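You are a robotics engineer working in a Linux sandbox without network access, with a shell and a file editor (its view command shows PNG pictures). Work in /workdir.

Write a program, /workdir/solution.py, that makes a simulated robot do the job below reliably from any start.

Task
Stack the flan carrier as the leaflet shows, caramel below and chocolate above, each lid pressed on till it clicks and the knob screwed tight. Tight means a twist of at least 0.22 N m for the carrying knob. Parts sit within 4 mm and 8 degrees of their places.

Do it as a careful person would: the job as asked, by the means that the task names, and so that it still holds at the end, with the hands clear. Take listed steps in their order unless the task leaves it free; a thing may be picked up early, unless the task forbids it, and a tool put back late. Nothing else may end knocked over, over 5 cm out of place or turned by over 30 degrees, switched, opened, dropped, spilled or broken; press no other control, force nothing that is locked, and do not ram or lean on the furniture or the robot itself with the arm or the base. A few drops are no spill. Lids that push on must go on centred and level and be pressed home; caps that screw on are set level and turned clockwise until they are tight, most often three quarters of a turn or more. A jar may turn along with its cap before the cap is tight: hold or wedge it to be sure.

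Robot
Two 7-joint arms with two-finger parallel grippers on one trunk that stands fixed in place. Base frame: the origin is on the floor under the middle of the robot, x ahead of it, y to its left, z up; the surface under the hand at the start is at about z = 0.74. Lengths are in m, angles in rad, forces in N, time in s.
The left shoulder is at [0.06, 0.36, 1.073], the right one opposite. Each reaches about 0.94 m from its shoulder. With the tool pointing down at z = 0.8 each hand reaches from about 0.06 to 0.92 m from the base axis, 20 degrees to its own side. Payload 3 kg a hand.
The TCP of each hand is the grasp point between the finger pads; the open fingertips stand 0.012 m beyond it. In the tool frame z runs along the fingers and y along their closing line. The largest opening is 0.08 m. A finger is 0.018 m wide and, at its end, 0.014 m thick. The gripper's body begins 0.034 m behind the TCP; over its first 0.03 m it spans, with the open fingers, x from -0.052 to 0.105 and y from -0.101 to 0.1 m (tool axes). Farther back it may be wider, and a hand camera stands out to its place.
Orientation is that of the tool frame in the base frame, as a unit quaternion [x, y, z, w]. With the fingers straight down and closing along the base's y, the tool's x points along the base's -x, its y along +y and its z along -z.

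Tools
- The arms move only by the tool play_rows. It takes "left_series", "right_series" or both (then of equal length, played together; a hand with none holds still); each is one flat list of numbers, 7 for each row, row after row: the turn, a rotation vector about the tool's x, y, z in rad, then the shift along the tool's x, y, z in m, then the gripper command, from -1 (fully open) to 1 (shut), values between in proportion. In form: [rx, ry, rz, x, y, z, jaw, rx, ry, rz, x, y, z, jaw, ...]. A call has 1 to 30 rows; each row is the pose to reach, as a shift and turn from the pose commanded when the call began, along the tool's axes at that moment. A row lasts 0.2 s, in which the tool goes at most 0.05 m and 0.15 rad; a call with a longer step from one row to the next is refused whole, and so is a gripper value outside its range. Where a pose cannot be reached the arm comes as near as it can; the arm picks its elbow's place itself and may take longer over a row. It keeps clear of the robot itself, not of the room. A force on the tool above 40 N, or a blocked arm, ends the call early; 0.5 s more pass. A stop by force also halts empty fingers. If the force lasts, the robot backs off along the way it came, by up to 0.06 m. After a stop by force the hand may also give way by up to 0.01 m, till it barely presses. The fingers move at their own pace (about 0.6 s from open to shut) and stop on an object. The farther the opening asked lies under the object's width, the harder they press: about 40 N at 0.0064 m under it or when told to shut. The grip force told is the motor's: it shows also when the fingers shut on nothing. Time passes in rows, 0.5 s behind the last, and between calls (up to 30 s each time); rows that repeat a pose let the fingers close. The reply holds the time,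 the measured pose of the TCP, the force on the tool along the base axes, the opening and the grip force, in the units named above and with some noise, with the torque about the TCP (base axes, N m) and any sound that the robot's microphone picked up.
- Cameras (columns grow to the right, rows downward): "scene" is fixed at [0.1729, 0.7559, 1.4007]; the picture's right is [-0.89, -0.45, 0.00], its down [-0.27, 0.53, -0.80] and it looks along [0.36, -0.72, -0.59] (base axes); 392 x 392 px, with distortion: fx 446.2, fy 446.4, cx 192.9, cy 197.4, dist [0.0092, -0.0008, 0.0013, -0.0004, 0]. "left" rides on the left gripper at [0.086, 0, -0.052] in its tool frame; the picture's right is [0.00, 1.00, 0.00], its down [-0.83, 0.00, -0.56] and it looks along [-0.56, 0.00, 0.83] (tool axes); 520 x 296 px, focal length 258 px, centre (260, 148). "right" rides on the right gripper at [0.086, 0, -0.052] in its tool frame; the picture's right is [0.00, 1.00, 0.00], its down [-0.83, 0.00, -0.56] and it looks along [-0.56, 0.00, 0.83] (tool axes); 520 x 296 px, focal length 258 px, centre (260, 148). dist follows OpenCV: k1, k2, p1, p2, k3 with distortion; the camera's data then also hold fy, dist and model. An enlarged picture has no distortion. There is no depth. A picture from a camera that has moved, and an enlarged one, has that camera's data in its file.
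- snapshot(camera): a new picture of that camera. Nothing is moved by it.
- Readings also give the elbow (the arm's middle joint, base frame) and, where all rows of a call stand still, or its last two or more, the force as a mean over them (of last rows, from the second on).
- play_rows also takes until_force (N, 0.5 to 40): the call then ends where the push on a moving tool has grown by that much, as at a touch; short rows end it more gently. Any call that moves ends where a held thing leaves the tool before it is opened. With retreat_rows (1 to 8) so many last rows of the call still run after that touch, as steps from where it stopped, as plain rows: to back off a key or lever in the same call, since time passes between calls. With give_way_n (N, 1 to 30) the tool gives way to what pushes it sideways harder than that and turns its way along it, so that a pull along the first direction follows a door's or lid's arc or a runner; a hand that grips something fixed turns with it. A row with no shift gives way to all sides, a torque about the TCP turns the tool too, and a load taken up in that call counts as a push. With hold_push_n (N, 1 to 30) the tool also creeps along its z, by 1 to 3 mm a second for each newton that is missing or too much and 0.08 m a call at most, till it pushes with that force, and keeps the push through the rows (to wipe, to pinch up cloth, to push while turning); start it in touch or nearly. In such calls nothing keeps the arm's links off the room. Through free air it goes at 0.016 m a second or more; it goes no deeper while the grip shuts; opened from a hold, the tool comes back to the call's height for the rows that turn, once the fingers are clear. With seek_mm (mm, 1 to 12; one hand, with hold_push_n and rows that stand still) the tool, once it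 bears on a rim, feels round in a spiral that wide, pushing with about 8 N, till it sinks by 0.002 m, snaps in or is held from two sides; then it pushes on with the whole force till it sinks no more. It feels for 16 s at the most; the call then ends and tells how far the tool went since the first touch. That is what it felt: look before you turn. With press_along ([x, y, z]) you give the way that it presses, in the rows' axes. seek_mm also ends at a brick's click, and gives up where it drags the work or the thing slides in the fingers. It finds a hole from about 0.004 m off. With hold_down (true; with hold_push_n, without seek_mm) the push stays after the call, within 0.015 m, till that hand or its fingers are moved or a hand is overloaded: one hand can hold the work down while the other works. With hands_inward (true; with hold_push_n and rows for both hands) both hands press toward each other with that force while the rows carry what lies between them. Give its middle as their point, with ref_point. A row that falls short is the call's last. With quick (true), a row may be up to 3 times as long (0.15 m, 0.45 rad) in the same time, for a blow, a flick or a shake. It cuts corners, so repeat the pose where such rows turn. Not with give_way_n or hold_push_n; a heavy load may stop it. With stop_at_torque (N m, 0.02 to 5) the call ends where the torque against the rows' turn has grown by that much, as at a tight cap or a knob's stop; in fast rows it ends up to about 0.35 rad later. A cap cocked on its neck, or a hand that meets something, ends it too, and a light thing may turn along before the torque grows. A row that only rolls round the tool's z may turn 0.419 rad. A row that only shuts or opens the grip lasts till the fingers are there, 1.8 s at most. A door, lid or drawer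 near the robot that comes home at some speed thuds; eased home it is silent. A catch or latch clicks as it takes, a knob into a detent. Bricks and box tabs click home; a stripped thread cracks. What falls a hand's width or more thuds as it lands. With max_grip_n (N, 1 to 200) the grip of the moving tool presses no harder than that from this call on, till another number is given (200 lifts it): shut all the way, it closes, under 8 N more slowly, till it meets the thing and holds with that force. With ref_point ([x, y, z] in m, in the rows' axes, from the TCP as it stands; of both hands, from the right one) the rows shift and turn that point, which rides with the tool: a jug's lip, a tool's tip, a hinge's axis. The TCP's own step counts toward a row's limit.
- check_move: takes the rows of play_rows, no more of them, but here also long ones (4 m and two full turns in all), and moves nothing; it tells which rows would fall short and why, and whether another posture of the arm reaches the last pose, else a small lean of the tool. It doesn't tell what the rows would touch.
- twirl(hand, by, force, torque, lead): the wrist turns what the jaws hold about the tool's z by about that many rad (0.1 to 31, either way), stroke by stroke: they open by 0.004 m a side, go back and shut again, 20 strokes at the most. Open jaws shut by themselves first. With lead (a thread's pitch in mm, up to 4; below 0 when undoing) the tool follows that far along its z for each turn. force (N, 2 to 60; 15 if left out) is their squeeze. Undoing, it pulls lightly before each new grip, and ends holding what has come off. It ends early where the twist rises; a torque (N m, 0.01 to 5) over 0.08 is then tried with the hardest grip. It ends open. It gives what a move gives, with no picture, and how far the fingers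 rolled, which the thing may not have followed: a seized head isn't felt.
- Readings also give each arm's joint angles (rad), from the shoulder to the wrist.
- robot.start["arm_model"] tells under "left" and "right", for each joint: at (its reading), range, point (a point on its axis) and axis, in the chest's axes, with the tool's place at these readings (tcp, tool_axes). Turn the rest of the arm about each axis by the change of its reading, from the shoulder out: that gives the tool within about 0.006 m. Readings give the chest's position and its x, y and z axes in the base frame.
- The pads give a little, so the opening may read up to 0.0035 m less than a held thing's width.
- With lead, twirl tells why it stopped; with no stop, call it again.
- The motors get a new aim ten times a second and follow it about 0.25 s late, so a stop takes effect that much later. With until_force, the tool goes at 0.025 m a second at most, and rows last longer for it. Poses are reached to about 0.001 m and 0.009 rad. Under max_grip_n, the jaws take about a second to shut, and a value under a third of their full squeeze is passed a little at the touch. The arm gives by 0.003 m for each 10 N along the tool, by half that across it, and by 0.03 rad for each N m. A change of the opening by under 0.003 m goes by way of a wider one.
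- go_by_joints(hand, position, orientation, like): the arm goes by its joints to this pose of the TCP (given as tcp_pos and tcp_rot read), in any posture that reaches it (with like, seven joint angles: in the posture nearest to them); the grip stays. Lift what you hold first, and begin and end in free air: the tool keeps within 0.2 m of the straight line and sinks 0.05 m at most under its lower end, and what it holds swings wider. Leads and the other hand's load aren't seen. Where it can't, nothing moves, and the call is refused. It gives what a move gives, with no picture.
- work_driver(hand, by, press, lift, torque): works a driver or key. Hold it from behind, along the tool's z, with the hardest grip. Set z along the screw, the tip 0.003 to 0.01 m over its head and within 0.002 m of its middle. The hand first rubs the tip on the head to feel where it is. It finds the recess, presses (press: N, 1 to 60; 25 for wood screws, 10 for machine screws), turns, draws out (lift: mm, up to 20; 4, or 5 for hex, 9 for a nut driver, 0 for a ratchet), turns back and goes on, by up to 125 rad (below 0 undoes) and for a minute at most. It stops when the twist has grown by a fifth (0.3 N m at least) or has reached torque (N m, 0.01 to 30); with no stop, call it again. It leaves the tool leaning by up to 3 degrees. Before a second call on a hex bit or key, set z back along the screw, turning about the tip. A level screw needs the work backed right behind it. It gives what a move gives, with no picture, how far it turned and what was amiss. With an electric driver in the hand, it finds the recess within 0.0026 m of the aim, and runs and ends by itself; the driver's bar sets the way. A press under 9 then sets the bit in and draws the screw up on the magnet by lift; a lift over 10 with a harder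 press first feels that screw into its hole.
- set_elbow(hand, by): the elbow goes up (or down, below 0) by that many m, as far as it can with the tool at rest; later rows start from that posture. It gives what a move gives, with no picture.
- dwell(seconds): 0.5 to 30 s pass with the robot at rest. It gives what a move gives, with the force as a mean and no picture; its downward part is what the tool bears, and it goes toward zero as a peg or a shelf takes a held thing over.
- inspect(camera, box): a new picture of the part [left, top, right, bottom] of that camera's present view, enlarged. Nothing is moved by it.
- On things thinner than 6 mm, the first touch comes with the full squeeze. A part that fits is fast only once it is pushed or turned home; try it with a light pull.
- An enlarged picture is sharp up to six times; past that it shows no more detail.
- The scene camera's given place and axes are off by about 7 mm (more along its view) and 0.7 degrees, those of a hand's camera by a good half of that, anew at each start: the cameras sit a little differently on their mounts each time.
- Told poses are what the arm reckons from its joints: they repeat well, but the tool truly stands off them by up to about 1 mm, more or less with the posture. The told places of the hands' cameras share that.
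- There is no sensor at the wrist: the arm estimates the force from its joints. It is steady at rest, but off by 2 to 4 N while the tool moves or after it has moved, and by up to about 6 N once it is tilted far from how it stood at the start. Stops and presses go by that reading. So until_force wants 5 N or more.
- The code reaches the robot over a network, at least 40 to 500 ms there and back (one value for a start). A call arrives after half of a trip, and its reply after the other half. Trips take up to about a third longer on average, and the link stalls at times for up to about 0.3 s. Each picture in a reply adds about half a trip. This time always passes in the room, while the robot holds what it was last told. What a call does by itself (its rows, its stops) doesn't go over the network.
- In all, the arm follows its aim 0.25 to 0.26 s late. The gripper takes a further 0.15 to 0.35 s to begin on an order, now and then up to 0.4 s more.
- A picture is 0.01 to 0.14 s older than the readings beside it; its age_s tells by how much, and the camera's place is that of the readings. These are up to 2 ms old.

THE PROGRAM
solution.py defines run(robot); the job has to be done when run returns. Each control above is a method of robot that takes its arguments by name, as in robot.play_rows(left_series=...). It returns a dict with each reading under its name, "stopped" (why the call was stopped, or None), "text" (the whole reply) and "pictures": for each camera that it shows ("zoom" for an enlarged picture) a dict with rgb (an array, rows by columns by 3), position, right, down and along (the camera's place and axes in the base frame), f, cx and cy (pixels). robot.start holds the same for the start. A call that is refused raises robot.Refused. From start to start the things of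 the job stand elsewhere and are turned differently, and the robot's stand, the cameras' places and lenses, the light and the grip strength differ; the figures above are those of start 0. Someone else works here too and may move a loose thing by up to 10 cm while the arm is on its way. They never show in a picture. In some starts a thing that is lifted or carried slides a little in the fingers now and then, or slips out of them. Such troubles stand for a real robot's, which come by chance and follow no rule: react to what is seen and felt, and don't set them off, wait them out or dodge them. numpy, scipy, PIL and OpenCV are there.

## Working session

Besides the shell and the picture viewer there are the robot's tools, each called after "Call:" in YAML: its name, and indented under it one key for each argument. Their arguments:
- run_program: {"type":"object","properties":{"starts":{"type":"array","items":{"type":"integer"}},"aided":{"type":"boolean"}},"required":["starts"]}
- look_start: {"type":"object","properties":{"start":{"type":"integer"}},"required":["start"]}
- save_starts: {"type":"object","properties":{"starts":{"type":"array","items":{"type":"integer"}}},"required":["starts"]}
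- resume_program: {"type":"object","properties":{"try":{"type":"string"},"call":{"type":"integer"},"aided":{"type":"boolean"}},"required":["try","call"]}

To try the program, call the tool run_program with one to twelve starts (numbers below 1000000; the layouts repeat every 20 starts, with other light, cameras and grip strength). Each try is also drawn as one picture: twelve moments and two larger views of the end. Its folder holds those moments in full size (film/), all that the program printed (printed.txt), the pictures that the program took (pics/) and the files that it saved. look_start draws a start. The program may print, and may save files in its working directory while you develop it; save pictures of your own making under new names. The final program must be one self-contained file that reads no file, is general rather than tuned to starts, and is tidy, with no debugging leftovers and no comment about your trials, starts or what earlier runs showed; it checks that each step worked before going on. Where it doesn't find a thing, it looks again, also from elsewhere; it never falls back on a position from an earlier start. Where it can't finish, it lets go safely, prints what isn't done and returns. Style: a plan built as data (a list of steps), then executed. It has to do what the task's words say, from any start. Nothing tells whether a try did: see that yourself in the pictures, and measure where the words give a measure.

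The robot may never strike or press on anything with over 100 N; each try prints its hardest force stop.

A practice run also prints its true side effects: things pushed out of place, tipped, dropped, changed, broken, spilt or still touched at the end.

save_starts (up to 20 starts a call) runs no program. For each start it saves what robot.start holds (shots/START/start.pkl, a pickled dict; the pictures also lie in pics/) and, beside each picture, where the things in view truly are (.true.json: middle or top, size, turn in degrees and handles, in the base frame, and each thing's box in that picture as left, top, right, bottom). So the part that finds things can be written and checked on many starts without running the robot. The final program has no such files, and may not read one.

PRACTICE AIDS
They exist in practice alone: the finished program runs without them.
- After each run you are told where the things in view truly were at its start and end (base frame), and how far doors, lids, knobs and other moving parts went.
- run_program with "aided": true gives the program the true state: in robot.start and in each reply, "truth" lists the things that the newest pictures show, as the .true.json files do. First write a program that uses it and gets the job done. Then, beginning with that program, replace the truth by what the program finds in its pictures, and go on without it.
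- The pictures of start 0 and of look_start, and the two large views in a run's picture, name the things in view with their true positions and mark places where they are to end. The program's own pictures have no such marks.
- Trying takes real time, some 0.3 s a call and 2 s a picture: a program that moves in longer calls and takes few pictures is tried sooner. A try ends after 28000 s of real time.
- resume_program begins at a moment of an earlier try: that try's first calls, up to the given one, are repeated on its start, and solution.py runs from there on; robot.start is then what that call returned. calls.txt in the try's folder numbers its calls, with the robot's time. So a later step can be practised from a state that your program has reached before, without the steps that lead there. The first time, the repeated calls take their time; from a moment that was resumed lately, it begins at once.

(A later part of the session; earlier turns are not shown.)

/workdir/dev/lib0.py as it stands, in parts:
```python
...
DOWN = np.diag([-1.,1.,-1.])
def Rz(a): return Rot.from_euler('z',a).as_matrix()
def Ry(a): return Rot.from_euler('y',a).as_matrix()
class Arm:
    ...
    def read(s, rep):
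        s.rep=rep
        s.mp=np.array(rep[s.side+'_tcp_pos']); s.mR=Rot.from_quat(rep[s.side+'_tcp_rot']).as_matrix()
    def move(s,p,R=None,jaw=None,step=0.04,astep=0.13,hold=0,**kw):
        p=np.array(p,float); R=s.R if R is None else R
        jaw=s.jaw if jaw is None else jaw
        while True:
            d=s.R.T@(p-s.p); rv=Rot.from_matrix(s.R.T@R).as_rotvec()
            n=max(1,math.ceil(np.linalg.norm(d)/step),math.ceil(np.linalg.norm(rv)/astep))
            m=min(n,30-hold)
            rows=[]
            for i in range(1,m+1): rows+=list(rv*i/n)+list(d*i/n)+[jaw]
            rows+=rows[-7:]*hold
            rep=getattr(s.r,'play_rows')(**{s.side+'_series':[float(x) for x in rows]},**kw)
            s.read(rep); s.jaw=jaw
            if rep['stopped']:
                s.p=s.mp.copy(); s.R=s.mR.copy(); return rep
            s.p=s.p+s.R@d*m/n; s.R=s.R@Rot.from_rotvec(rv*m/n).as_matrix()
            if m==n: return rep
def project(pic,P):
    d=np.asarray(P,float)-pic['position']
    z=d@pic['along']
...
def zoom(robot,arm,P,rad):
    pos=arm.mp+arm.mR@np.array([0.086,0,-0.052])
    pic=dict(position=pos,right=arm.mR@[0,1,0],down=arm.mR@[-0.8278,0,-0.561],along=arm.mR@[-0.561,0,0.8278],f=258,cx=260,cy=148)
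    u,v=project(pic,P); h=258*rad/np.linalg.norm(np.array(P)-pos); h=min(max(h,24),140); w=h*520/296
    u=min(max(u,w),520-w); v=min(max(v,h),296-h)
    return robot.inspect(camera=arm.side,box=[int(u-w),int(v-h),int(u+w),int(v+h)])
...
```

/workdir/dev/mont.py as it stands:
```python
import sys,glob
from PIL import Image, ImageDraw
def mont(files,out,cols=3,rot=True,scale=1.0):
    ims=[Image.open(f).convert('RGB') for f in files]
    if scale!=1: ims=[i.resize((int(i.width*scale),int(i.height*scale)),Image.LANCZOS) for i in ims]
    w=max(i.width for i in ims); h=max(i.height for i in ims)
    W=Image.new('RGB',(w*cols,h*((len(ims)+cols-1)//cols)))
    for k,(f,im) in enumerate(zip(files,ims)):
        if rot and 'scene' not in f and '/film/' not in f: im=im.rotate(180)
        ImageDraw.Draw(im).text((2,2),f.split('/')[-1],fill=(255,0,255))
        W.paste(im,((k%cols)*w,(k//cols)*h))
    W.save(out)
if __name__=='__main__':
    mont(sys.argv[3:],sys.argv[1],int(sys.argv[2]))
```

View /tmp/a.png

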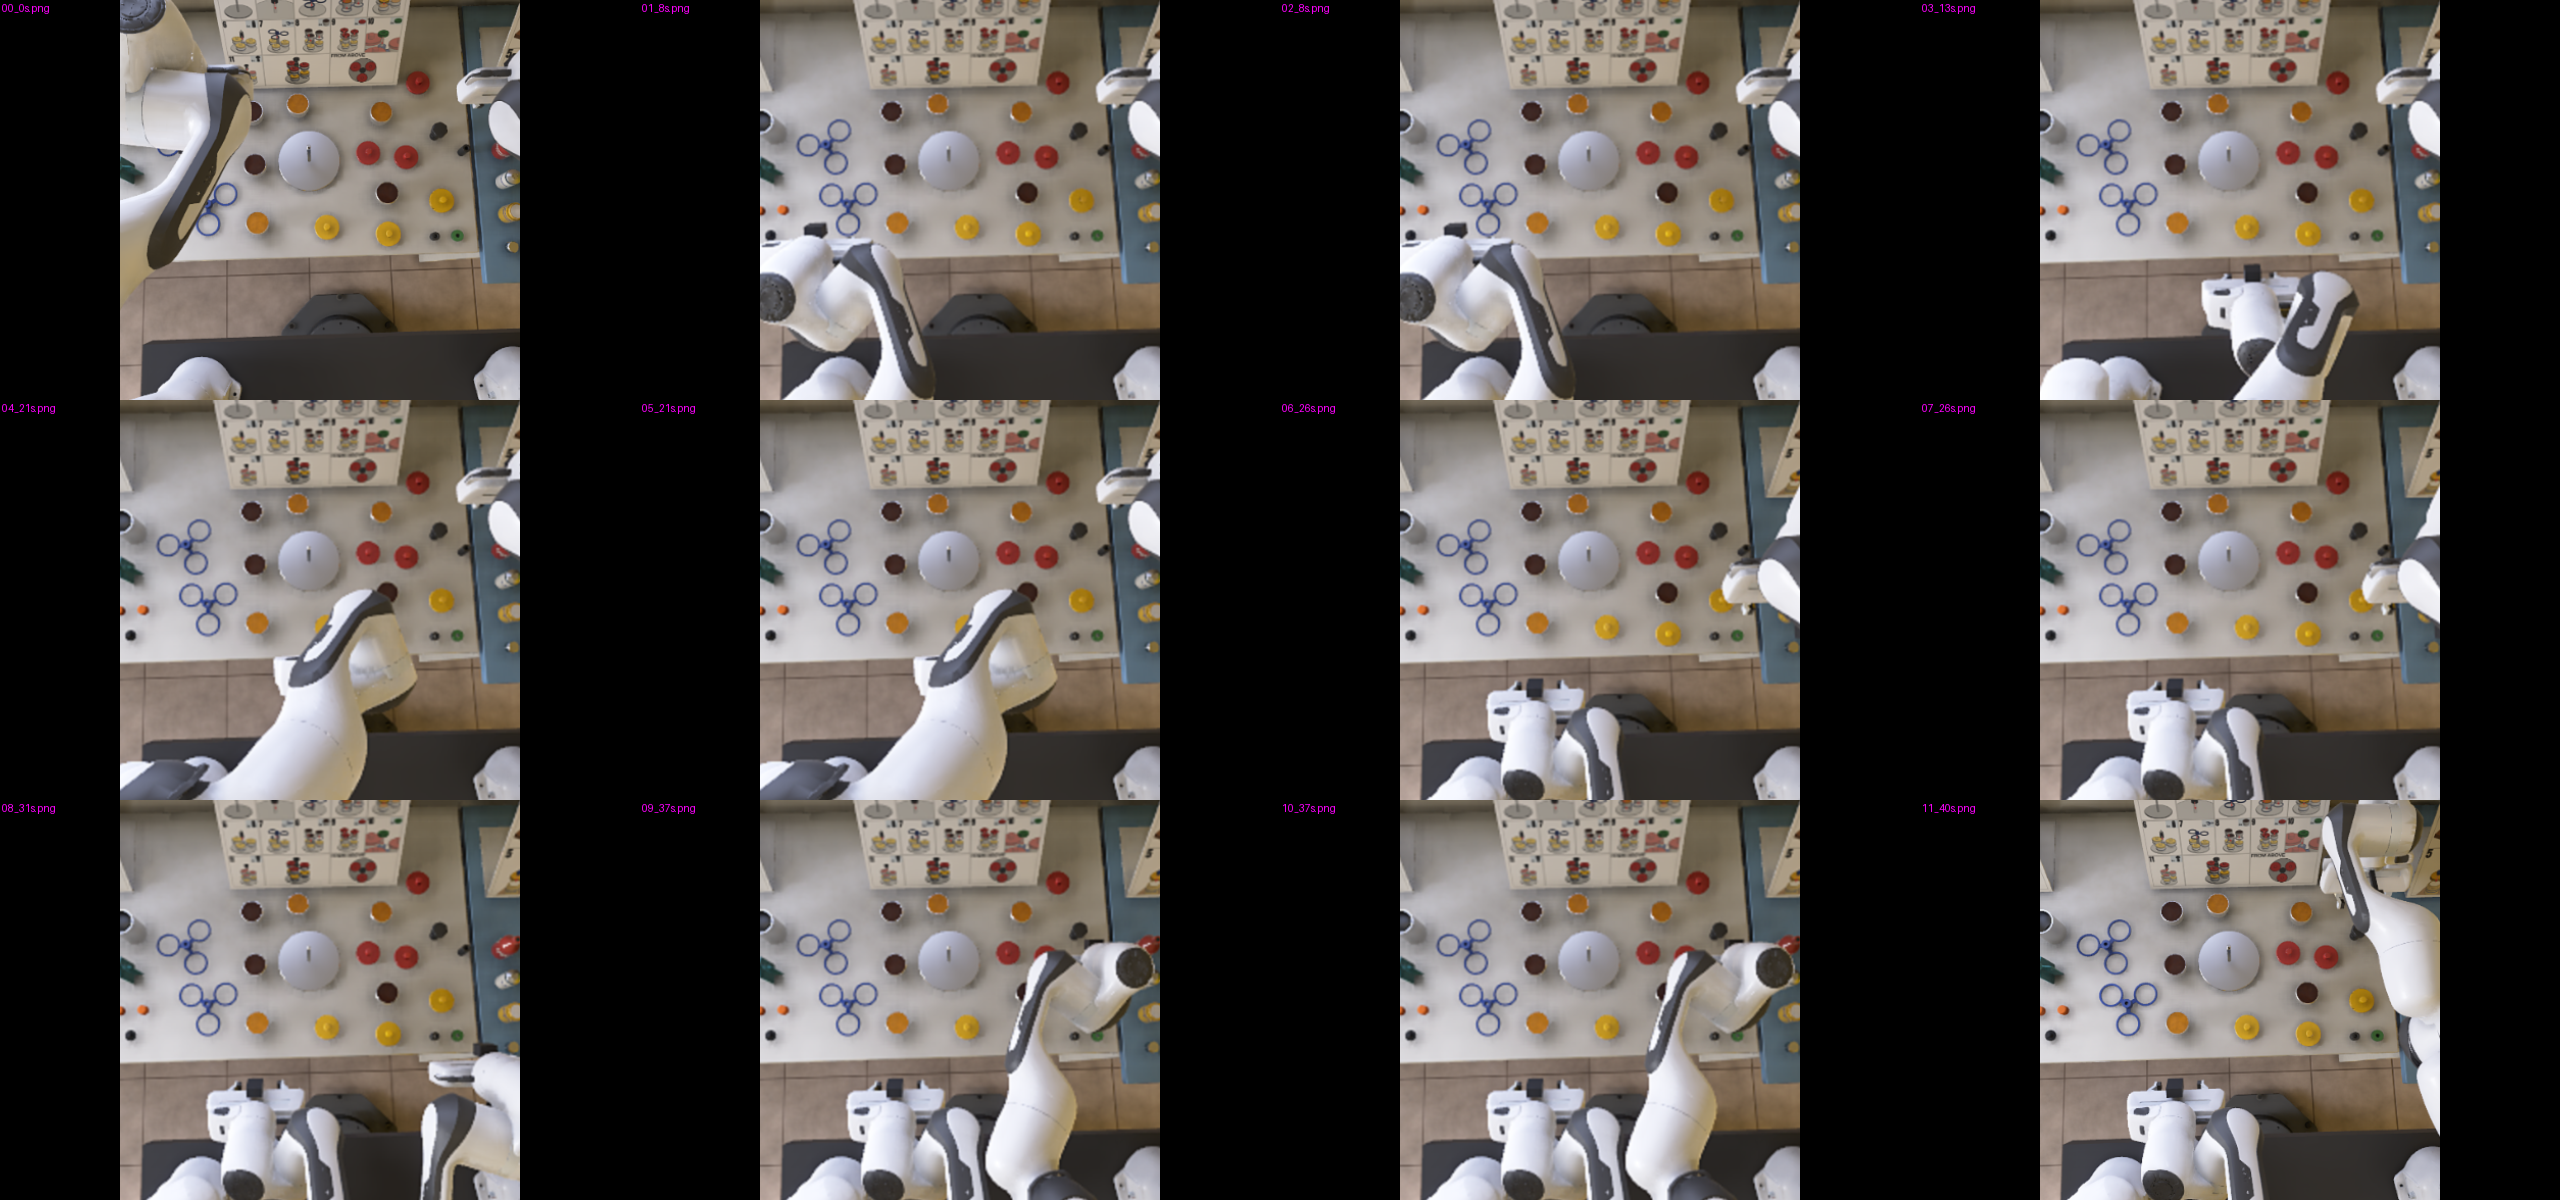

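```bash
cd /workdir; python3 - <<'EOF'
import re
s=open('dev/lib0.py').read()
s=s.replace("""            s.p=s.p+s.R@d*m/n; s.R=s.R@Rot.from_rotvec(rv*m/n).as_matrix()
""","""            s.p=s.p+s.R@d*m/n; s.R=s.R@Rot.from_rotvec(rv*m/n).as_matrix()
            if np.linalg.norm(s.p-s.mp)>0.004 or Rot.from_matrix(s.R.T@s.mR).magnitude()>0.03:
                print('SHORT',s.side,s.p.round(3),s.mp,rep['text'][:200]); s.p=s.mp.copy(); s.R=s.mR.copy(); return rep
""")
open('dev/lib0.py','w').write(s)
EOF
cat dev/lib0.py > solution.py; cat >> solution.py <<'EOF'
def run(robot):
    L=Arm(robot,'left'); Rr=Arm(robot,'right')
    rad=math.radians
    L.move([0.5,0.2,1.0],DOWN)
    # right camera looks level along +y at the left hand
    R=Rz(rad(90))@Ry(-(rad(90-34.1)))@DOWN
    cam=np.array([0.5,-0.2,1.06])
    Rr.move([0.5,-0.2,1.15],R)
    Rr.move(cam-R@np.array([0.086,0,-0.052]),R)
    for yaw,jaw in ((0,-1),(90,-1),(-90,1)):
        L.move([0.5,0.2,1.0],Rz(rad(yaw))@DOWN,jaw=jaw,hold=4)
        print(L.mp, L.rep['left_tcp_rot'])
        zoom(robot,Rr,[0.5,0.2,1.08],0.11)
        zoom(robot,Rr,[0.5,0.2,1.03],0.05)
EOF
```

```text
(no output)
```

Call:
run_program:
  starts: [19]

```text
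start 19: the program ran to its end; ended at 18 s after 12 calls; force stops 0; side effects: none; picture: runs/005_start19/film.png
truly, at the start (base frame, m): flan carrier base middle [0.586, 0.097, 0.808], turned -88.0 degrees; short spacer middle [0.391, -0.198, 0.75], turned 38.0 degrees; cup rack middle [0.473, 0.345, 0.751], turned -90.0 degrees; caramel flan cup middle [0.432, 0.222, 0.76], turned 64.0 degrees; caramel flan cup middle [0.695, -0.082, 0.76], turned -148.0 degrees; caramel flan cup middle [0.721, 0.121, 0.76], turned -141.0 degrees; long spacer middle [0.598, -0.281, 0.76], turned -168.0 degrees; cup rack middle [0.633, 0.408, 0.751], turned 175.0 degrees; chocolate flan cup middle [0.572, 0.227, 0.76], turned -170.0 degrees; chocolate flan cup middle [0.495, -0.085, 0.76], turned -92.0 degrees; chocolate flan cup middle [0.705, 0.233, 0.76], turned 106.0 degrees; thick washer middle [0.391, -0.254, 0.744], turned 114.0 degrees; flan lid middle [0.421, 0.059, 0.751], turned -116.0 degrees; flan lid middle [0.4, -0.088, 0.751], turned -102.0 degrees; flan lid middle [0.477, -0.222, 0.751], turned -139.0 degrees; flan lid middle [0.589, -0.143, 0.751], turned -174.0 degrees
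truly, at the end (base frame, m): flan carrier base middle [0.586, 0.097, 0.808], turned -88.0 degrees; short spacer middle [0.391, -0.198, 0.75], turned 38.0 degrees; cup rack middle [0.473, 0.345, 0.751], turned -90.0 degrees; caramel flan cup middle [0.695, -0.082, 0.76], turned -148.0 degrees; caramel flan cup middle [0.721, 0.121, 0.76], turned -141.0 degrees; cup rack middle [0.633, 0.408, 0.751], turned 175.0 degrees; chocolate flan cup middle [0.572, 0.227, 0.76], turned -170.0 degrees; chocolate flan cup middle [0.495, -0.085, 0.76], turned -92.0 degrees; chocolate flan cup middle [0.705, 0.233, 0.76], turned 106.0 degrees; thick washer middle [0.391, -0.254, 0.744], turned 114.0 degrees; flan lid middle [0.421, 0.059, 0.751], turned -116.0 degrees; flan lid middle [0.4, -0.088, 0.751], turned -102.0 degrees; flan lid middle [0.477, -0.222, 0.751], turned -139.0 degrees; flan lid middle [0.589, -0.143, 0.751], turned -174.0 degrees; flan lid middle [0.782, -0.184, 0.751], turned 160.0 degrees; flan lid middle [0.602, -0.049, 0.751], turned -79.0 degrees
[0.4997 0.2003 0.9995] [0.0, 1.0, 0.0, 0.0]
[0.5    0.2002 0.9998] [-0.707, 0.707, 0.001, 0.0]
[0.5001 0.1997 1.    ] [0.706, 0.708, -0.001, -0.001]
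```

```bash
cd /workdir; d=$(ls -d runs/* | tail -1); for f in $d/pics/*zoom.json; do echo $f $(cat $f); done | cut -c23-; python3 dev/mont.py /tmp/a.png 2 $d/pics/*zoom.png
```

```text
006_zoom.json {"position": [0.5012, -0.1996, 1.0593], "right": [-1.0, -0.0016, -0.0023], "down": [-0.0023, -0.0017, 1.0], "along": [-0.0016, 1.0, 0.0017], "f": 538.0, "cx": 263.1, "cy": 123.0, "age_s": 0.026}
007_zoom.json {"position": [0.5012, -0.1996, 1.0593], "right": [-1.0, -0.0016, -0.0023], "down": [-0.0023, -0.0017, 1.0], "along": [-0.0016, 1.0, 0.0017], "f": 1187.8, "cx": 266.9, "cy": 240.0, "age_s": 0.049}
010_zoom.json {"position": [0.5012, -0.1996, 1.0593], "right": [-1.0, -0.0017, -0.0023], "down": [-0.0023, -0.0017, 1.0], "along": [-0.0017, 1.0, 0.0017], "f": 538.0, "cx": 263.1, "cy": 123.0, "age_s": 0.047}
011_zoom.json {"position": [0.5012, -0.1996, 1.0593], "right": [-1.0, -0.0017, -0.0023], "down": [-0.0023, -0.0017, 1.0], "along": [-0.0017, 1.0, 0.0017], "f": 1187.8, "cx": 266.9, "cy": 240.0, "age_s": 0.037}
014_zoom.json {"position": [0.5012, -0.1995, 1.0593], "right": [-1.0, -0.0017, -0.0023], "down": [-0.0023, -0.0017, 1.0], "along": [-0.0017, 1.0, 0.0017], "f": 538.0, "cx": 263.1, "cy": 123.0, "age_s": 0.031}
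015_zoom.json {"position": [0.5012, -0.1996, 1.0593], "right": [-1.0, -0.0016, -0.0023], "down": [-0.0023, -0.0017, 1.0], "along": [-0.0017, 1.0, 0.0017], "f": 1187.8, "cx": 266.9, "cy": 240.0, "age_s": 0.031}
```

View /tmp/a.png

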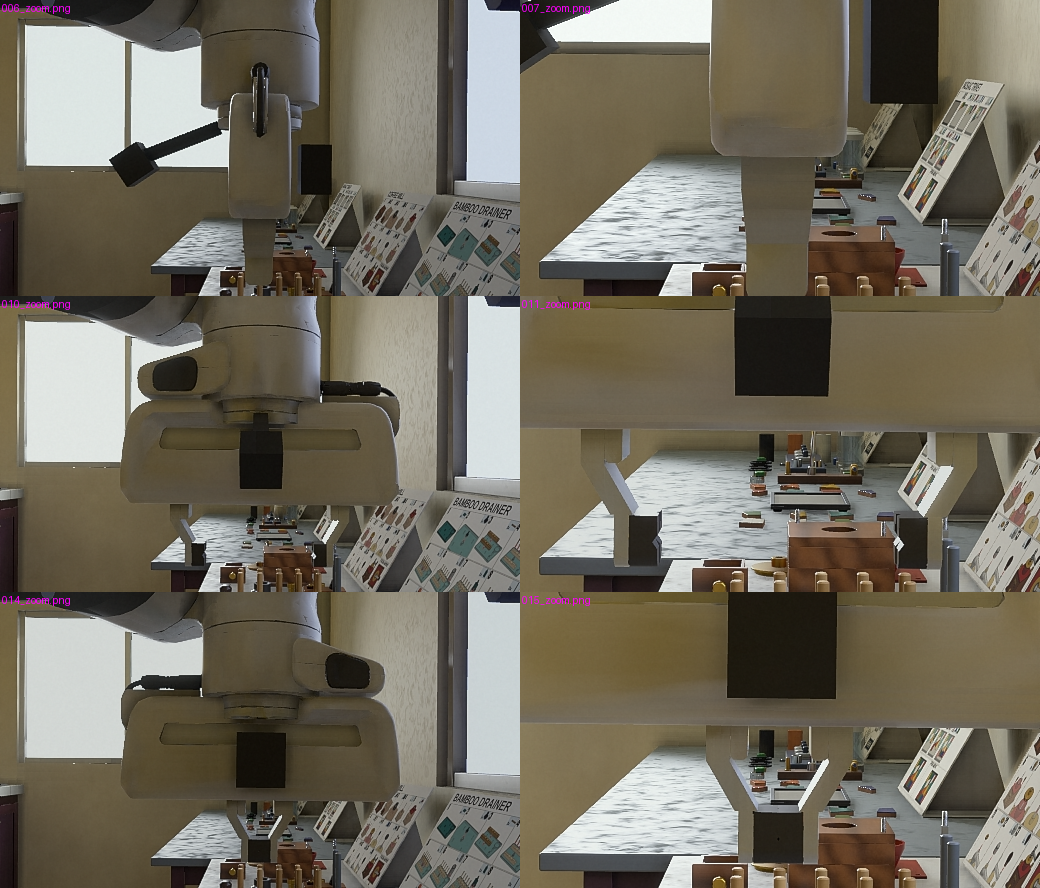

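```bash
cd /workdir
cat > dev/truth.py <<'EOF'
import json,pickle,numpy as np
def things(s):
    seen={}
    for c in ['scene','left','right']:
        for t in json.load(open(f'/workdir/shots/{s}/pics/000_{c}.true.json'))['things']:
            seen[(t['name'],tuple(t['centre']))]=t
    return list(seen.values())
EOF
python3 - <<'EOF'
import sys; sys.path.insert(0,'dev')
from truth import *
import matplotlib
EOF
python3 - <<'EOF'
import sys; sys.path.insert(0,'dev')
from truth import *
allk=[]
for s in range(20):
    T=things(s); st=pickle.load(open(f'shots/{s}/start.pkl','rb'))
    b=[t for t in T if 'base' in t['name']][0]; c=np.array(b['centre'][:2])
    dl=lambda p:np.hypot(p[0]-.06,p[1]-.36); dr=lambda p:np.hypot(p[0]-.06,p[1]+.36)
    a=np.radians(b['yaw']+90); R=np.array([[np.cos(a),np.sin(a)],[-np.sin(a),np.cos(a)]])
    allk+=[(t['name'],R@(np.array(t['centre'][:2])-c)) for t in T]
    print(s,len(T),c,b['yaw'],'dl %.2f dr %.2f'%(dl(c),dr(c)),'far for left:',sum(dl(t['centre'])>0.78 for t in T),'worst %.3f'%max(min(dl(t['centre']),dr(t['centre'])) for t in T),'L',st['left_tcp_pos'],'R',st['right_tcp_pos'],st['chest position'], 'f',st['left']['f'],st['right']['f'], 'dist' in st['left'])
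for n in sorted(set(k for k,_ in allk)):
    P=np.array([p for k,p in allk if k==n]); print(n,len(P),P.min(0).round(3),P.max(0).round(3),'min r',np.hypot(*P.T).min().round(3))
EOF
```

```text
Traceback (most recent call last):
  File "<stdin>", line 3, in <module>
ModuleNotFoundError: No module named 'matplotlib'
Traceback (most recent call last):
  File "<stdin>", line 10, in <module>
KeyError: 'left'
```

```bash
cd /workdir; python3 - <<'EOF'
import sys; sys.path.insert(0,'dev')
from truth import *
allk=[]
for s in range(20):
    T=things(s); st=pickle.load(open(f'shots/{s}/start.pkl','rb'))
    b=[t for t in T if 'base' in t['name']][0]; c=np.array(b['centre'][:2])
    dl=lambda p:np.hypot(p[0]-.06,p[1]-.36); dr=lambda p:np.hypot(p[0]-.06,p[1]+.36)
    a=np.radians(b['yaw']+90); R=np.array([[np.cos(a),np.sin(a)],[-np.sin(a),np.cos(a)]])
    allk+=[(t['name'],R@(np.array(t['centre'][:2])-c)) for t in T]
    P=st['pictures']
    print(s,len(T),c,b['yaw'],b['foot_top_z'],'dl %.2f dr %.2f'%(dl(c),dr(c)),'farL',sum(dl(t['centre'])>0.78 for t in T),'worst %.3f'%max(min(dl(t['centre']),dr(t['centre'])) for t in T),'L',np.round(st['left_tcp_pos'],2),'R',np.round(st['right_tcp_pos'],2),'f',P['left']['f'],P['right']['f'], 'dist' in P['left'],P['left']['rgb'].shape[:2])
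for n in sorted(set(k for k,_ in allk)):
    P=np.array([p for k,p in allk if k==n]); print(n,len(P),P.min(0).round(3),P.max(0).round(3),'min r',np.hypot(*P.T).min().round(3))
EOF
```

```text
0 16 [0.59 0.08] -90.0 [0.74, 0.877] dl 0.60 dr 0.69 farL 1 worst 0.684 L [0.66 0.21 1.06] R [ 0.54 -0.26  1.06] f 258.1 258.1 False (296, 520)
1 16 [0.566 0.119] -85.0 [0.74, 0.877] dl 0.56 dr 0.70 farL 1 worst 0.740 L [0.64 0.25 1.  ] R [ 0.6  -0.23  1.03] f 258.1 258.1 False (296, 520)
2 16 [0.64 0.18] -90.0 [0.74, 0.877] dl 0.61 dr 0.79 farL 0 worst 0.776 L [0.54 0.34 1.05] R [ 0.54 -0.22  0.98] f 258.1 258.1 False (296, 520)
3 16 [0.595 0.18 ] -89.0 [0.74, 0.877] dl 0.56 dr 0.76 farL 1 worst 0.778 L [0.5  0.33 1.05] R [ 0.64 -0.18  1.02] f 258.1 258.1 False (296, 520)
4 16 [0.703 0.031] -103.0 [0.74, 0.877] dl 0.72 dr 0.75 farL 2 worst 0.722 L [0.62 0.17 1.03] R [ 0.53 -0.3   1.06] f 258.1 258.1 False (296, 520)
5 16 [0.599 0.071] -96.0 [0.74, 0.877] dl 0.61 dr 0.69 farL 3 worst 0.793 L [0.53 0.18 1.03] R [ 0.52 -0.23  1.03] f 258.1 258.1 False (296, 520)
6 16 [0.54 0.08] -90.0 [0.74, 0.877] dl 0.56 dr 0.65 farL 2 worst 0.710 L [0.64 0.22 1.02] R [ 0.51 -0.23  0.99] f 258.1 258.1 False (296, 520)
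7 16 [0.54  0.121] -84.0 [0.74, 0.877] dl 0.54 dr 0.68 farL 0 worst 0.687 L [0.47 0.28 1.08] R [ 0.6  -0.28  1.07] f 258.1 258.1 False (296, 520)
8 16 [0.54 0.13] -90.0 [0.74, 0.877] dl 0.53 dr 0.69 farL 1 worst 0.792 L [0.49 0.25 0.98] R [ 0.49 -0.24  1.06] f 258.1 258.1 False (296, 520)
9 16 [0.586 0.177] -89.0 [0.74, 0.877] dl 0.56 dr 0.75 farL 2 worst 0.804 L [0.48 0.28 1.03] R [ 0.48 -0.07  1.  ] f 258.1 258.1 False (296, 520)
10 16 [0.64 0.13] -90.0 [0.74, 0.877] dl 0.62 dr 0.76 farL 2 worst 0.833 L [0.47 0.25 1.05] R [ 0.49 -0.22  1.08] f 258.1 258.1 False (296, 520)
11 16 [0.59 0.13] -90.0 [0.74, 0.877] dl 0.58 dr 0.72 farL 1 worst 0.729 L [0.63 0.26 0.99] R [ 0.62 -0.18  1.04] f 258.1 258.1 False (296, 520)
12 16 [0.59 0.08] -90.0 [0.74, 0.877] dl 0.60 dr 0.69 farL 2 worst 0.736 L [0.56 0.2  1.07] R [ 0.61 -0.26  1.04] f 258.1 258.1 False (296, 520)
13 16 [0.59 0.08] -90.0 [0.74, 0.877] dl 0.60 dr 0.69 farL 1 worst 0.738 L [0.54 0.17 1.05] R [ 0.58 -0.32  1.05] f 258.1 258.1 False (296, 520)
14 16 [0.64 0.23] -90.0 [0.74, 0.877] dl 0.59 dr 0.83 farL 2 worst 0.816 L [0.47 0.27 1.07] R [ 0.55 -0.14  1.01] f 258.1 258.1 False (296, 520)
15 16 [0.54 0.18] -90.0 [0.74, 0.877] dl 0.51 dr 0.72 farL 1 worst 0.720 L [0.49 0.34 0.99] R [ 0.64 -0.19  1.09] f 258.1 258.1 False (296, 520)
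16 16 [0.535 0.131] -86.0 [0.74, 0.877] dl 0.53 dr 0.68 farL 0 worst 0.683 L [0.56 0.37 1.07] R [ 0.54 -0.19  1.02] f 258.1 258.1 False (296, 520)
17 16 [0.64 0.13] -90.0 [0.74, 0.877] dl 0.62 dr 0.76 farL 3 worst 0.848 L [0.55 0.33 0.98] R [ 0.55 -0.21  1.05] f 258.1 258.1 False (296, 520)
18 16 [0.51  0.076] -90.0 [0.74, 0.877] dl 0.53 dr 0.63 farL 1 worst 0.663 L [0.62 0.25 1.05] R [ 0.61 -0.2   1.07] f 258.1 258.1 False (296, 520)
19 16 [0.586 0.097] -88.0 [0.74, 0.877] dl 0.59 dr 0.70 farL 1 worst 0.703 L [0.61 0.29 1.08] R [ 0.61 -0.26  1.04] f 258.1 258.1 False (296, 520)
caramel flan cup 60 [-0.3   -0.309] [0.194 0.217] min r 0.124
chocolate flan cup 60 [-0.24  -0.361] [0.163 0.178] min r 0.125
cup rack 40 [-0.266  0.215] [0.21  0.333] min r 0.251
flan carrier base 20 [0. 0.] [0. 0.] min r 0.0
flan lid 81 [-0.204 -0.396] [0.282 0.077] min r 0.134
long spacer 20 [-0.222 -0.378] [ 0.202 -0.078] min r 0.108
short spacer 19 [-0.242 -0.372] [0.11  0.096] min r 0.143
thick washer 20 [-0.228 -0.357] [0.003 0.004] min r 0.132
```

```bash
cd /workdir
cat > dev/lib1.py <<'EOF'
import numpy as np, math
from scipy.spatial.transform import Rotation as Rot
rad=math.radians
DOWN = np.diag([-1.,1.,-1.])
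def Rz(a): return Rot.from_euler('z',a).as_matrix()
def Ry(a): return Rot.from_euler('y',a).as_matrix()
def jawv(w): return float(np.clip(1-2*w/0.08,-1,1))
class Arm:
    def __init__(s, robot, side):
        s.r=robot; s.side=side; s.jaw=-1.0; s.read(robot.start)
        if s.rep[side+'_finger_force']>3: s.jaw=1.0
        else: s.jaw=jawv(s.rep[side+'_gripper_width'])
    def read(s, rep):
        s.rep=rep
        s.p=np.array(rep[s.side+'_tcp_pos']); s.R=Rot.from_quat(rep[s.side+'_tcp_rot']).as_matrix()
        s.mp=s.p; s.mR=s.R
    def show(s,tag=''):
        r=s.rep; k=s.side+'_'
        extra=[l for l in r['text'].split('\n') if not l.startswith(('t:','left_','right_','chest','left joints','right joints'))]
        print(tag,r['t'],s.p,'F',r[k+'contact_force'],'T',r[k+'torque'],'w',r[k+'gripper_width'],'g',r[k+'finger_force'],extra)
    def move(s,p=None,R=None,jaw=None,step=0.04,astep=0.13,hold=0,**kw):
        p=s.p.copy() if p is None else np.array(p,float); R=s.R.copy() if R is None else R
        jaw=s.jaw if jaw is None else jaw
        while True:
            d=s.R.T@(p-s.p); rv=Rot.from_matrix(s.R.T@R).as_rotvec()
            n=max(1,math.ceil(np.linalg.norm(d)/step),math.ceil(np.linalg.norm(rv)/astep))
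            m=min(n,30-hold)
            rows=[]
            for i in range(1,m+1): rows+=list(rv*i/n)+list(d*i/n)+[jaw]
            rows+=rows[-7:]*hold
            rep=s.r.play_rows(**{s.side+'_series':[float(x) for x in rows]},**kw)
            s.read(rep); s.jaw=jaw
            if rep['stopped'] or m==n: return rep
    def still(s,n=1,jaw=None,**kw):
        s.jaw=s.jaw if jaw is None else jaw
        rep=s.r.play_rows(**{s.side+'_series':[0,0,0,0,0,0,s.jaw]*n},**kw); s.read(rep); return rep
    def fine(s,p,R,tag=None):
        s.move(p,R)
        for i in range(2):
            e=np.linalg.norm(s.p-p)
            if tag: print(tag,'err',((s.p-p)*1e3).round(1),(Rot.from_matrix(s.R@R.T).as_rotvec()).round(3))
            if e<0.0003: break
            s.move(p,R)
def project(pic,P):
    d=np.asarray(P,float)-pic['position']
    z=d@pic['along']
    return np.stack([pic['cx']+pic['f']*(d@pic['right'])/z, pic['cy']+pic['f']*(d@pic['down'])/z],-1)
def zoom(robot,arm,P,rad):
    pos=arm.mp+arm.mR@np.array([0.086,0,-0.052])
    pic=dict(position=pos,right=arm.mR@[0,1,0],down=arm.mR@[-0.8278,0,-0.561],along=arm.mR@[-0.561,0,0.8278],f=258,cx=260,cy=148)
    u,v=project(pic,P); h=258*rad/np.linalg.norm(np.array(P)-pos); h=min(max(h,24),140); w=h*520/296
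    u=min(max(u,w),520-w); v=min(max(v,h),296-h)
    return robot.inspect(camera=arm.side,box=[int(u-w),int(v-h),int(u+w),int(v+h)])
EOF
cat dev/lib1.py > solution.py; cat >> solution.py <<'EOF'
def run(robot):
    L=Arm(robot,'left'); R=Arm(robot,'right')
    B=np.array([0.586,0.097])
    def pick(A,xy,z,w,yaw=0,grip=200):
        Rm=Rz(rad(yaw))@DOWN
        A.move([A.p[0],A.p[1],max(A.p[2],0.95)])
        A.move([*xy,0.95],Rm,jaw=jawv(w))
        A.fine(np.array([*xy,z+0.04]),Rm,'hover')
        A.fine(np.array([*xy,z]),Rm,'down')
        A.still(1,jaw=1,max_grip_n=grip); A.show('grip')
        A.move([*xy,z+0.05],Rm); A.show('lift')
        robot.snapshot(camera=A.side)
        A.move([*xy,0.95],Rm)
    def thread(A,below,zend,w,yaw=0):
        Rm=Rz(rad(yaw))@DOWN
        A.move([*B,0.95],Rm)
        A.fine(np.array([*B,0.877+below+0.01]),Rm,'over')
        zoom(robot,A,[*B,0.877+below/2],0.03)
        A.move([*B,zend],Rm,step=0.004,until_force=7); A.show('thread')
        robot.snapshot(camera=A.side)
        A.still(1,jaw=jawv(w)); A.show('open')
        A.move([*B,0.95],Rm); A.show('up')
        robot.snapshot(camera=A.side)
    L.move([0.5,0.4,1.05],DOWN)
    pick(R,[0.391,-0.198],0.758,0.05)
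    thread(R,0.018,0.848,0.04)
    R.move([0.45,-0.3,1.0],DOWN)
    pick(L,[0.485,0.345],0.759,0.05)
    thread(L,0.019,0.848,0.04,yaw=2)
EOF
```

```text
(no output)
```

Call:
run_program:
  starts: [19]

```text
start 19: the program ran to its end; ended at 49 s after 44 calls; force stops 0; side effects: none; picture: runs/006_start19/film.png
truly, at the start (base frame, m): flan carrier base middle [0.586, 0.097, 0.808], turned -88.0 degrees; short spacer middle [0.391, -0.198, 0.75], turned 38.0 degrees; cup rack middle [0.473, 0.345, 0.751], turned -90.0 degrees; caramel flan cup middle [0.432, 0.222, 0.76], turned 64.0 degrees; caramel flan cup middle [0.695, -0.082, 0.76], turned -148.0 degrees; caramel flan cup middle [0.721, 0.121, 0.76], turned -141.0 degrees; long spacer middle [0.598, -0.281, 0.76], turned -168.0 degrees; cup rack middle [0.633, 0.408, 0.751], turned 175.0 degrees; chocolate flan cup middle [0.572, 0.227, 0.76], turned -170.0 degrees; chocolate flan cup middle [0.495, -0.085, 0.76], turned -92.0 degrees; chocolate flan cup middle [0.705, 0.233, 0.76], turned 106.0 degrees; thick washer middle [0.391, -0.254, 0.744], turned 114.0 degrees; flan lid middle [0.421, 0.059, 0.751], turned -116.0 degrees; flan lid middle [0.4, -0.088, 0.751], turned -102.0 degrees; flan lid middle [0.477, -0.222, 0.751], turned -139.0 degrees; flan lid middle [0.589, -0.143, 0.751], turned -174.0 degrees
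truly, at the end (base frame, m): flan carrier base middle [0.586, 0.097, 0.808], turned -88.0 degrees; short spacer middle [0.586, 0.097, 0.758], turned 38.0 degrees; cup rack middle [0.575, 0.097, 0.779], turned -88.0 degrees; caramel flan cup middle [0.695, -0.082, 0.76], turned -148.0 degrees; caramel flan cup middle [0.721, 0.121, 0.76], turned -141.0 degrees; long spacer middle [0.598, -0.281, 0.76], turned -168.0 degrees; cup rack middle [0.633, 0.408, 0.751], turned 175.0 degrees; chocolate flan cup middle [0.572, 0.227, 0.76], turned -170.0 degrees; chocolate flan cup middle [0.495, -0.085, 0.76], turned -92.0 degrees; chocolate flan cup middle [0.705, 0.233, 0.76], turned 106.0 degrees; thick washer middle [0.391, -0.254, 0.744], turned 114.0 degrees; flan lid middle [0.421, 0.059, 0.751], turned -116.0 degrees; flan lid middle [0.4, -0.088, 0.751], turned -102.0 degrees; flan lid middle [0.477, -0.222, 0.751], turned -139.0 degrees; flan lid middle [0.589, -0.143, 0.751], turned -174.0 degrees; flan lid middle [0.782, -0.184, 0.751], turned 160.0 degrees
hover err [-0.7  0.9  0.7] [-0.002  0.002  0.002]
hover err [-0.1 -0.6 -0.7] [0. 0. 0.]
down err [-0.8 -0.7 -0.4] [0. 0. 0.]
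down err [ 0.3 -0.1  0.2] [0. 0. 0.]
grip 11.3 [ 0.3913 -0.1981  0.7582] F [0.6, -1.1, 0.8] T [0.06, -0.03, -0.02] w 0.0191 g 32.9 []
lift 12.3 [ 0.3914 -0.1977  0.8082] F [0.0, 0.0, 1.1] T [-0.03, -0.07, 0.02] w 0.0191 g 32.6 []
over err [-0.3  0.7  0.3] [0.002 0.    0.   ]
over err [-0.3 -0.6  0.4] [0. 0. 0.]
thread 22.4 [0.5865 0.0972 0.8474] F [0.6, -1.4, -0.4] T [0.2, -0.12, 0.04] w 0.0191 g 32.9 []
open 23.7 [0.5865 0.0971 0.8475] F [0.7, -1.3, -0.3] T [0.17, 0.0, 0.11] w 0.04 g 0.1 []
up 24.8 [0.5862 0.0964 0.9508] F [0.2, -0.4, -0.5] T [0.04, 0.05, 0.05] w 0.04 g 0.0 []
hover err [0.  0.2 0. ] [0.    0.    0.002]
down err [-0.3 -0.2 -0.3] [0. 0. 0.]
down err [ 0.7 -0.1  0. ] [0. 0. 0.]
grip 35.3 [0.4843 0.3452 0.759 ] F [0.2, -0.8, -0.7] T [0.04, 0.13, 0.04] w 0.0218 g 32.8 []
lift 36.2 [0.485  0.3452 0.8087] F [0.8, 0.4, -2.2] T [0.11, 0.11, -0.04] w 0.0218 g 33.1 []
over err [-0.3 -0.7  0.2] [0.002 0.004 0.007]
over err [ 0.6  0.4 -0.7] [-0.008  0.004 -0.001]
thread 46.4 [0.5861 0.0968 0.8766] F [0.8, -0.1, -0.8] T [0.02, 0.17, -0.02] w 0.0218 g 33.2 ["stopped in row 10 (left hand): the force on the tool changed by as much as was asked; the commanded pose now lies on the row's line, as far along as the tool got"]
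open 47.5 [0.5864 0.0966 0.8767] F [-0.6, 0.4, -0.3] T [0.03, 0.02, 0.07] w 0.0396 g 0.1 []
up 48.5 [0.5852 0.0972 0.9499] F [-1.3, -1.2, -1.0] T [0.24, -0.12, 0.15] w 0.0396 g 0.0 []
```

```bash
cd /workdir; d=$(ls -d runs/* | tail -1); python3 dev/mont.py /tmp/a.png 3 $(ls $d/pics/*.png | grep -v 000_)
```

```text
(no output)
```

View /tmp/a.png

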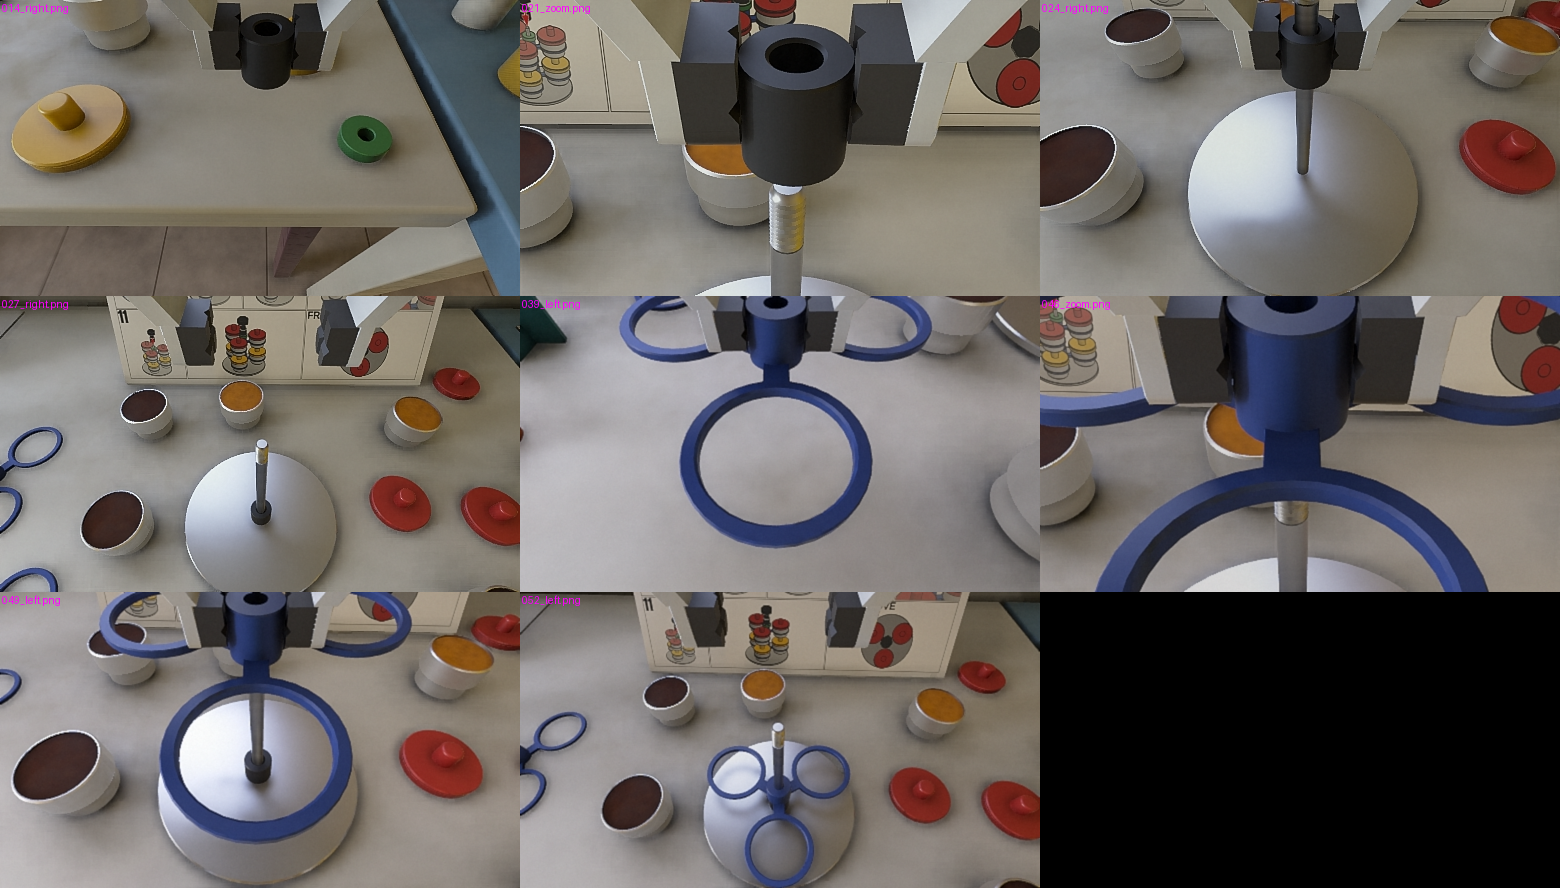

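```bash
cd /workdir
cat dev/lib1.py > solution.py; cat >> solution.py <<'EOF'
def run(robot):
    L=Arm(robot,'left'); R=Arm(robot,'right')
    B=np.array([0.586,0.097])
    # settling test
    for tgt in ([0.45,0.25,0.95],[0.46,0.25,0.95],[0.46,0.25,0.90]):
        L.move(tgt,DOWN); print('e',((L.p-tgt)*1e3).round(1),end=' ')
        for i in range(3):
            L.read(robot.dwell(seconds=0.5)); print(((L.p-tgt)*1e3).round(1),end=' ')
        L.still(2); print('still',((L.p-tgt)*1e3).round(1))
    def pick(A,xy,z,w,yaw=0,grip=200):
        Rm=Rz(rad(yaw))@DOWN
        A.move([A.p[0],A.p[1],max(A.p[2],0.95)])
        A.move([*xy,0.95],Rm,jaw=jawv(w))
        A.move([*xy,z+0.04],Rm,hold=2)
        A.move([*xy,z],Rm,hold=2,step=0.01)
        A.still(1,jaw=1,max_grip_n=grip); A.show('grip')
        A.move([*xy,z+0.05],Rm)
        robot.snapshot(camera=A.side)
        A.move([*xy,0.95],Rm)
    def ring(k): 
        a=rad(182+120*k); return B+0.048*np.array([math.cos(a),math.sin(a)])
    def cup(A,xy,k,yaw):
        pick(A,xy,0.774,0.08)
        Rm=Rz(rad(yaw))@DOWN; c=ring(k)
        A.move([*c,0.95],Rm); A.move([*c,0.82],Rm,hold=2); A.move([*c,0.816],Rm,hold=2); A.show('hover')
        robot.snapshot(camera=A.side)
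        A.move([*c,0.775],Rm,step=0.003,until_force=5); A.show('seat')
        A.still(1,jaw=jawv(0.066)); A.move([*c,0.83],Rm); robot.snapshot(camera=A.side); A.move([*c,0.95],Rm)
    def lid(A,xy,k,yaw):
        pick(A,xy,0.763,0.05)
        Rm=Rz(rad(yaw))@DOWN; c=ring(k)
        A.move([*c,0.95],Rm); A.move([*c,0.84],Rm,hold=2); A.move([*c,0.83],Rm,hold=2); A.show('hover')
        robot.snapshot(camera=A.side)
        A.move([*c,0.80],Rm,step=0.002,until_force=5); A.show('touch')
        for i in range(12):
            A.move(A.p-[0,0,0.001],Rm,hold=2); A.show('press')
            if A.rep[A.side+'_contact_force'][2]>30: break
        robot.snapshot(camera=A.side)
        A.still(1,jaw=jawv(0.036)); A.move([*c,0.86],Rm); robot.snapshot(camera=A.side); A.move([*c,0.95],Rm)
    cup(L,[0.432,0.222],0,33)
    cup(L,[0.721,0.121],1,-28)
    cup(L,[0.695,-0.082],2,32)
    lid(L,[0.421,0.059],0,33)
EOF
```

```text
(no output)
```

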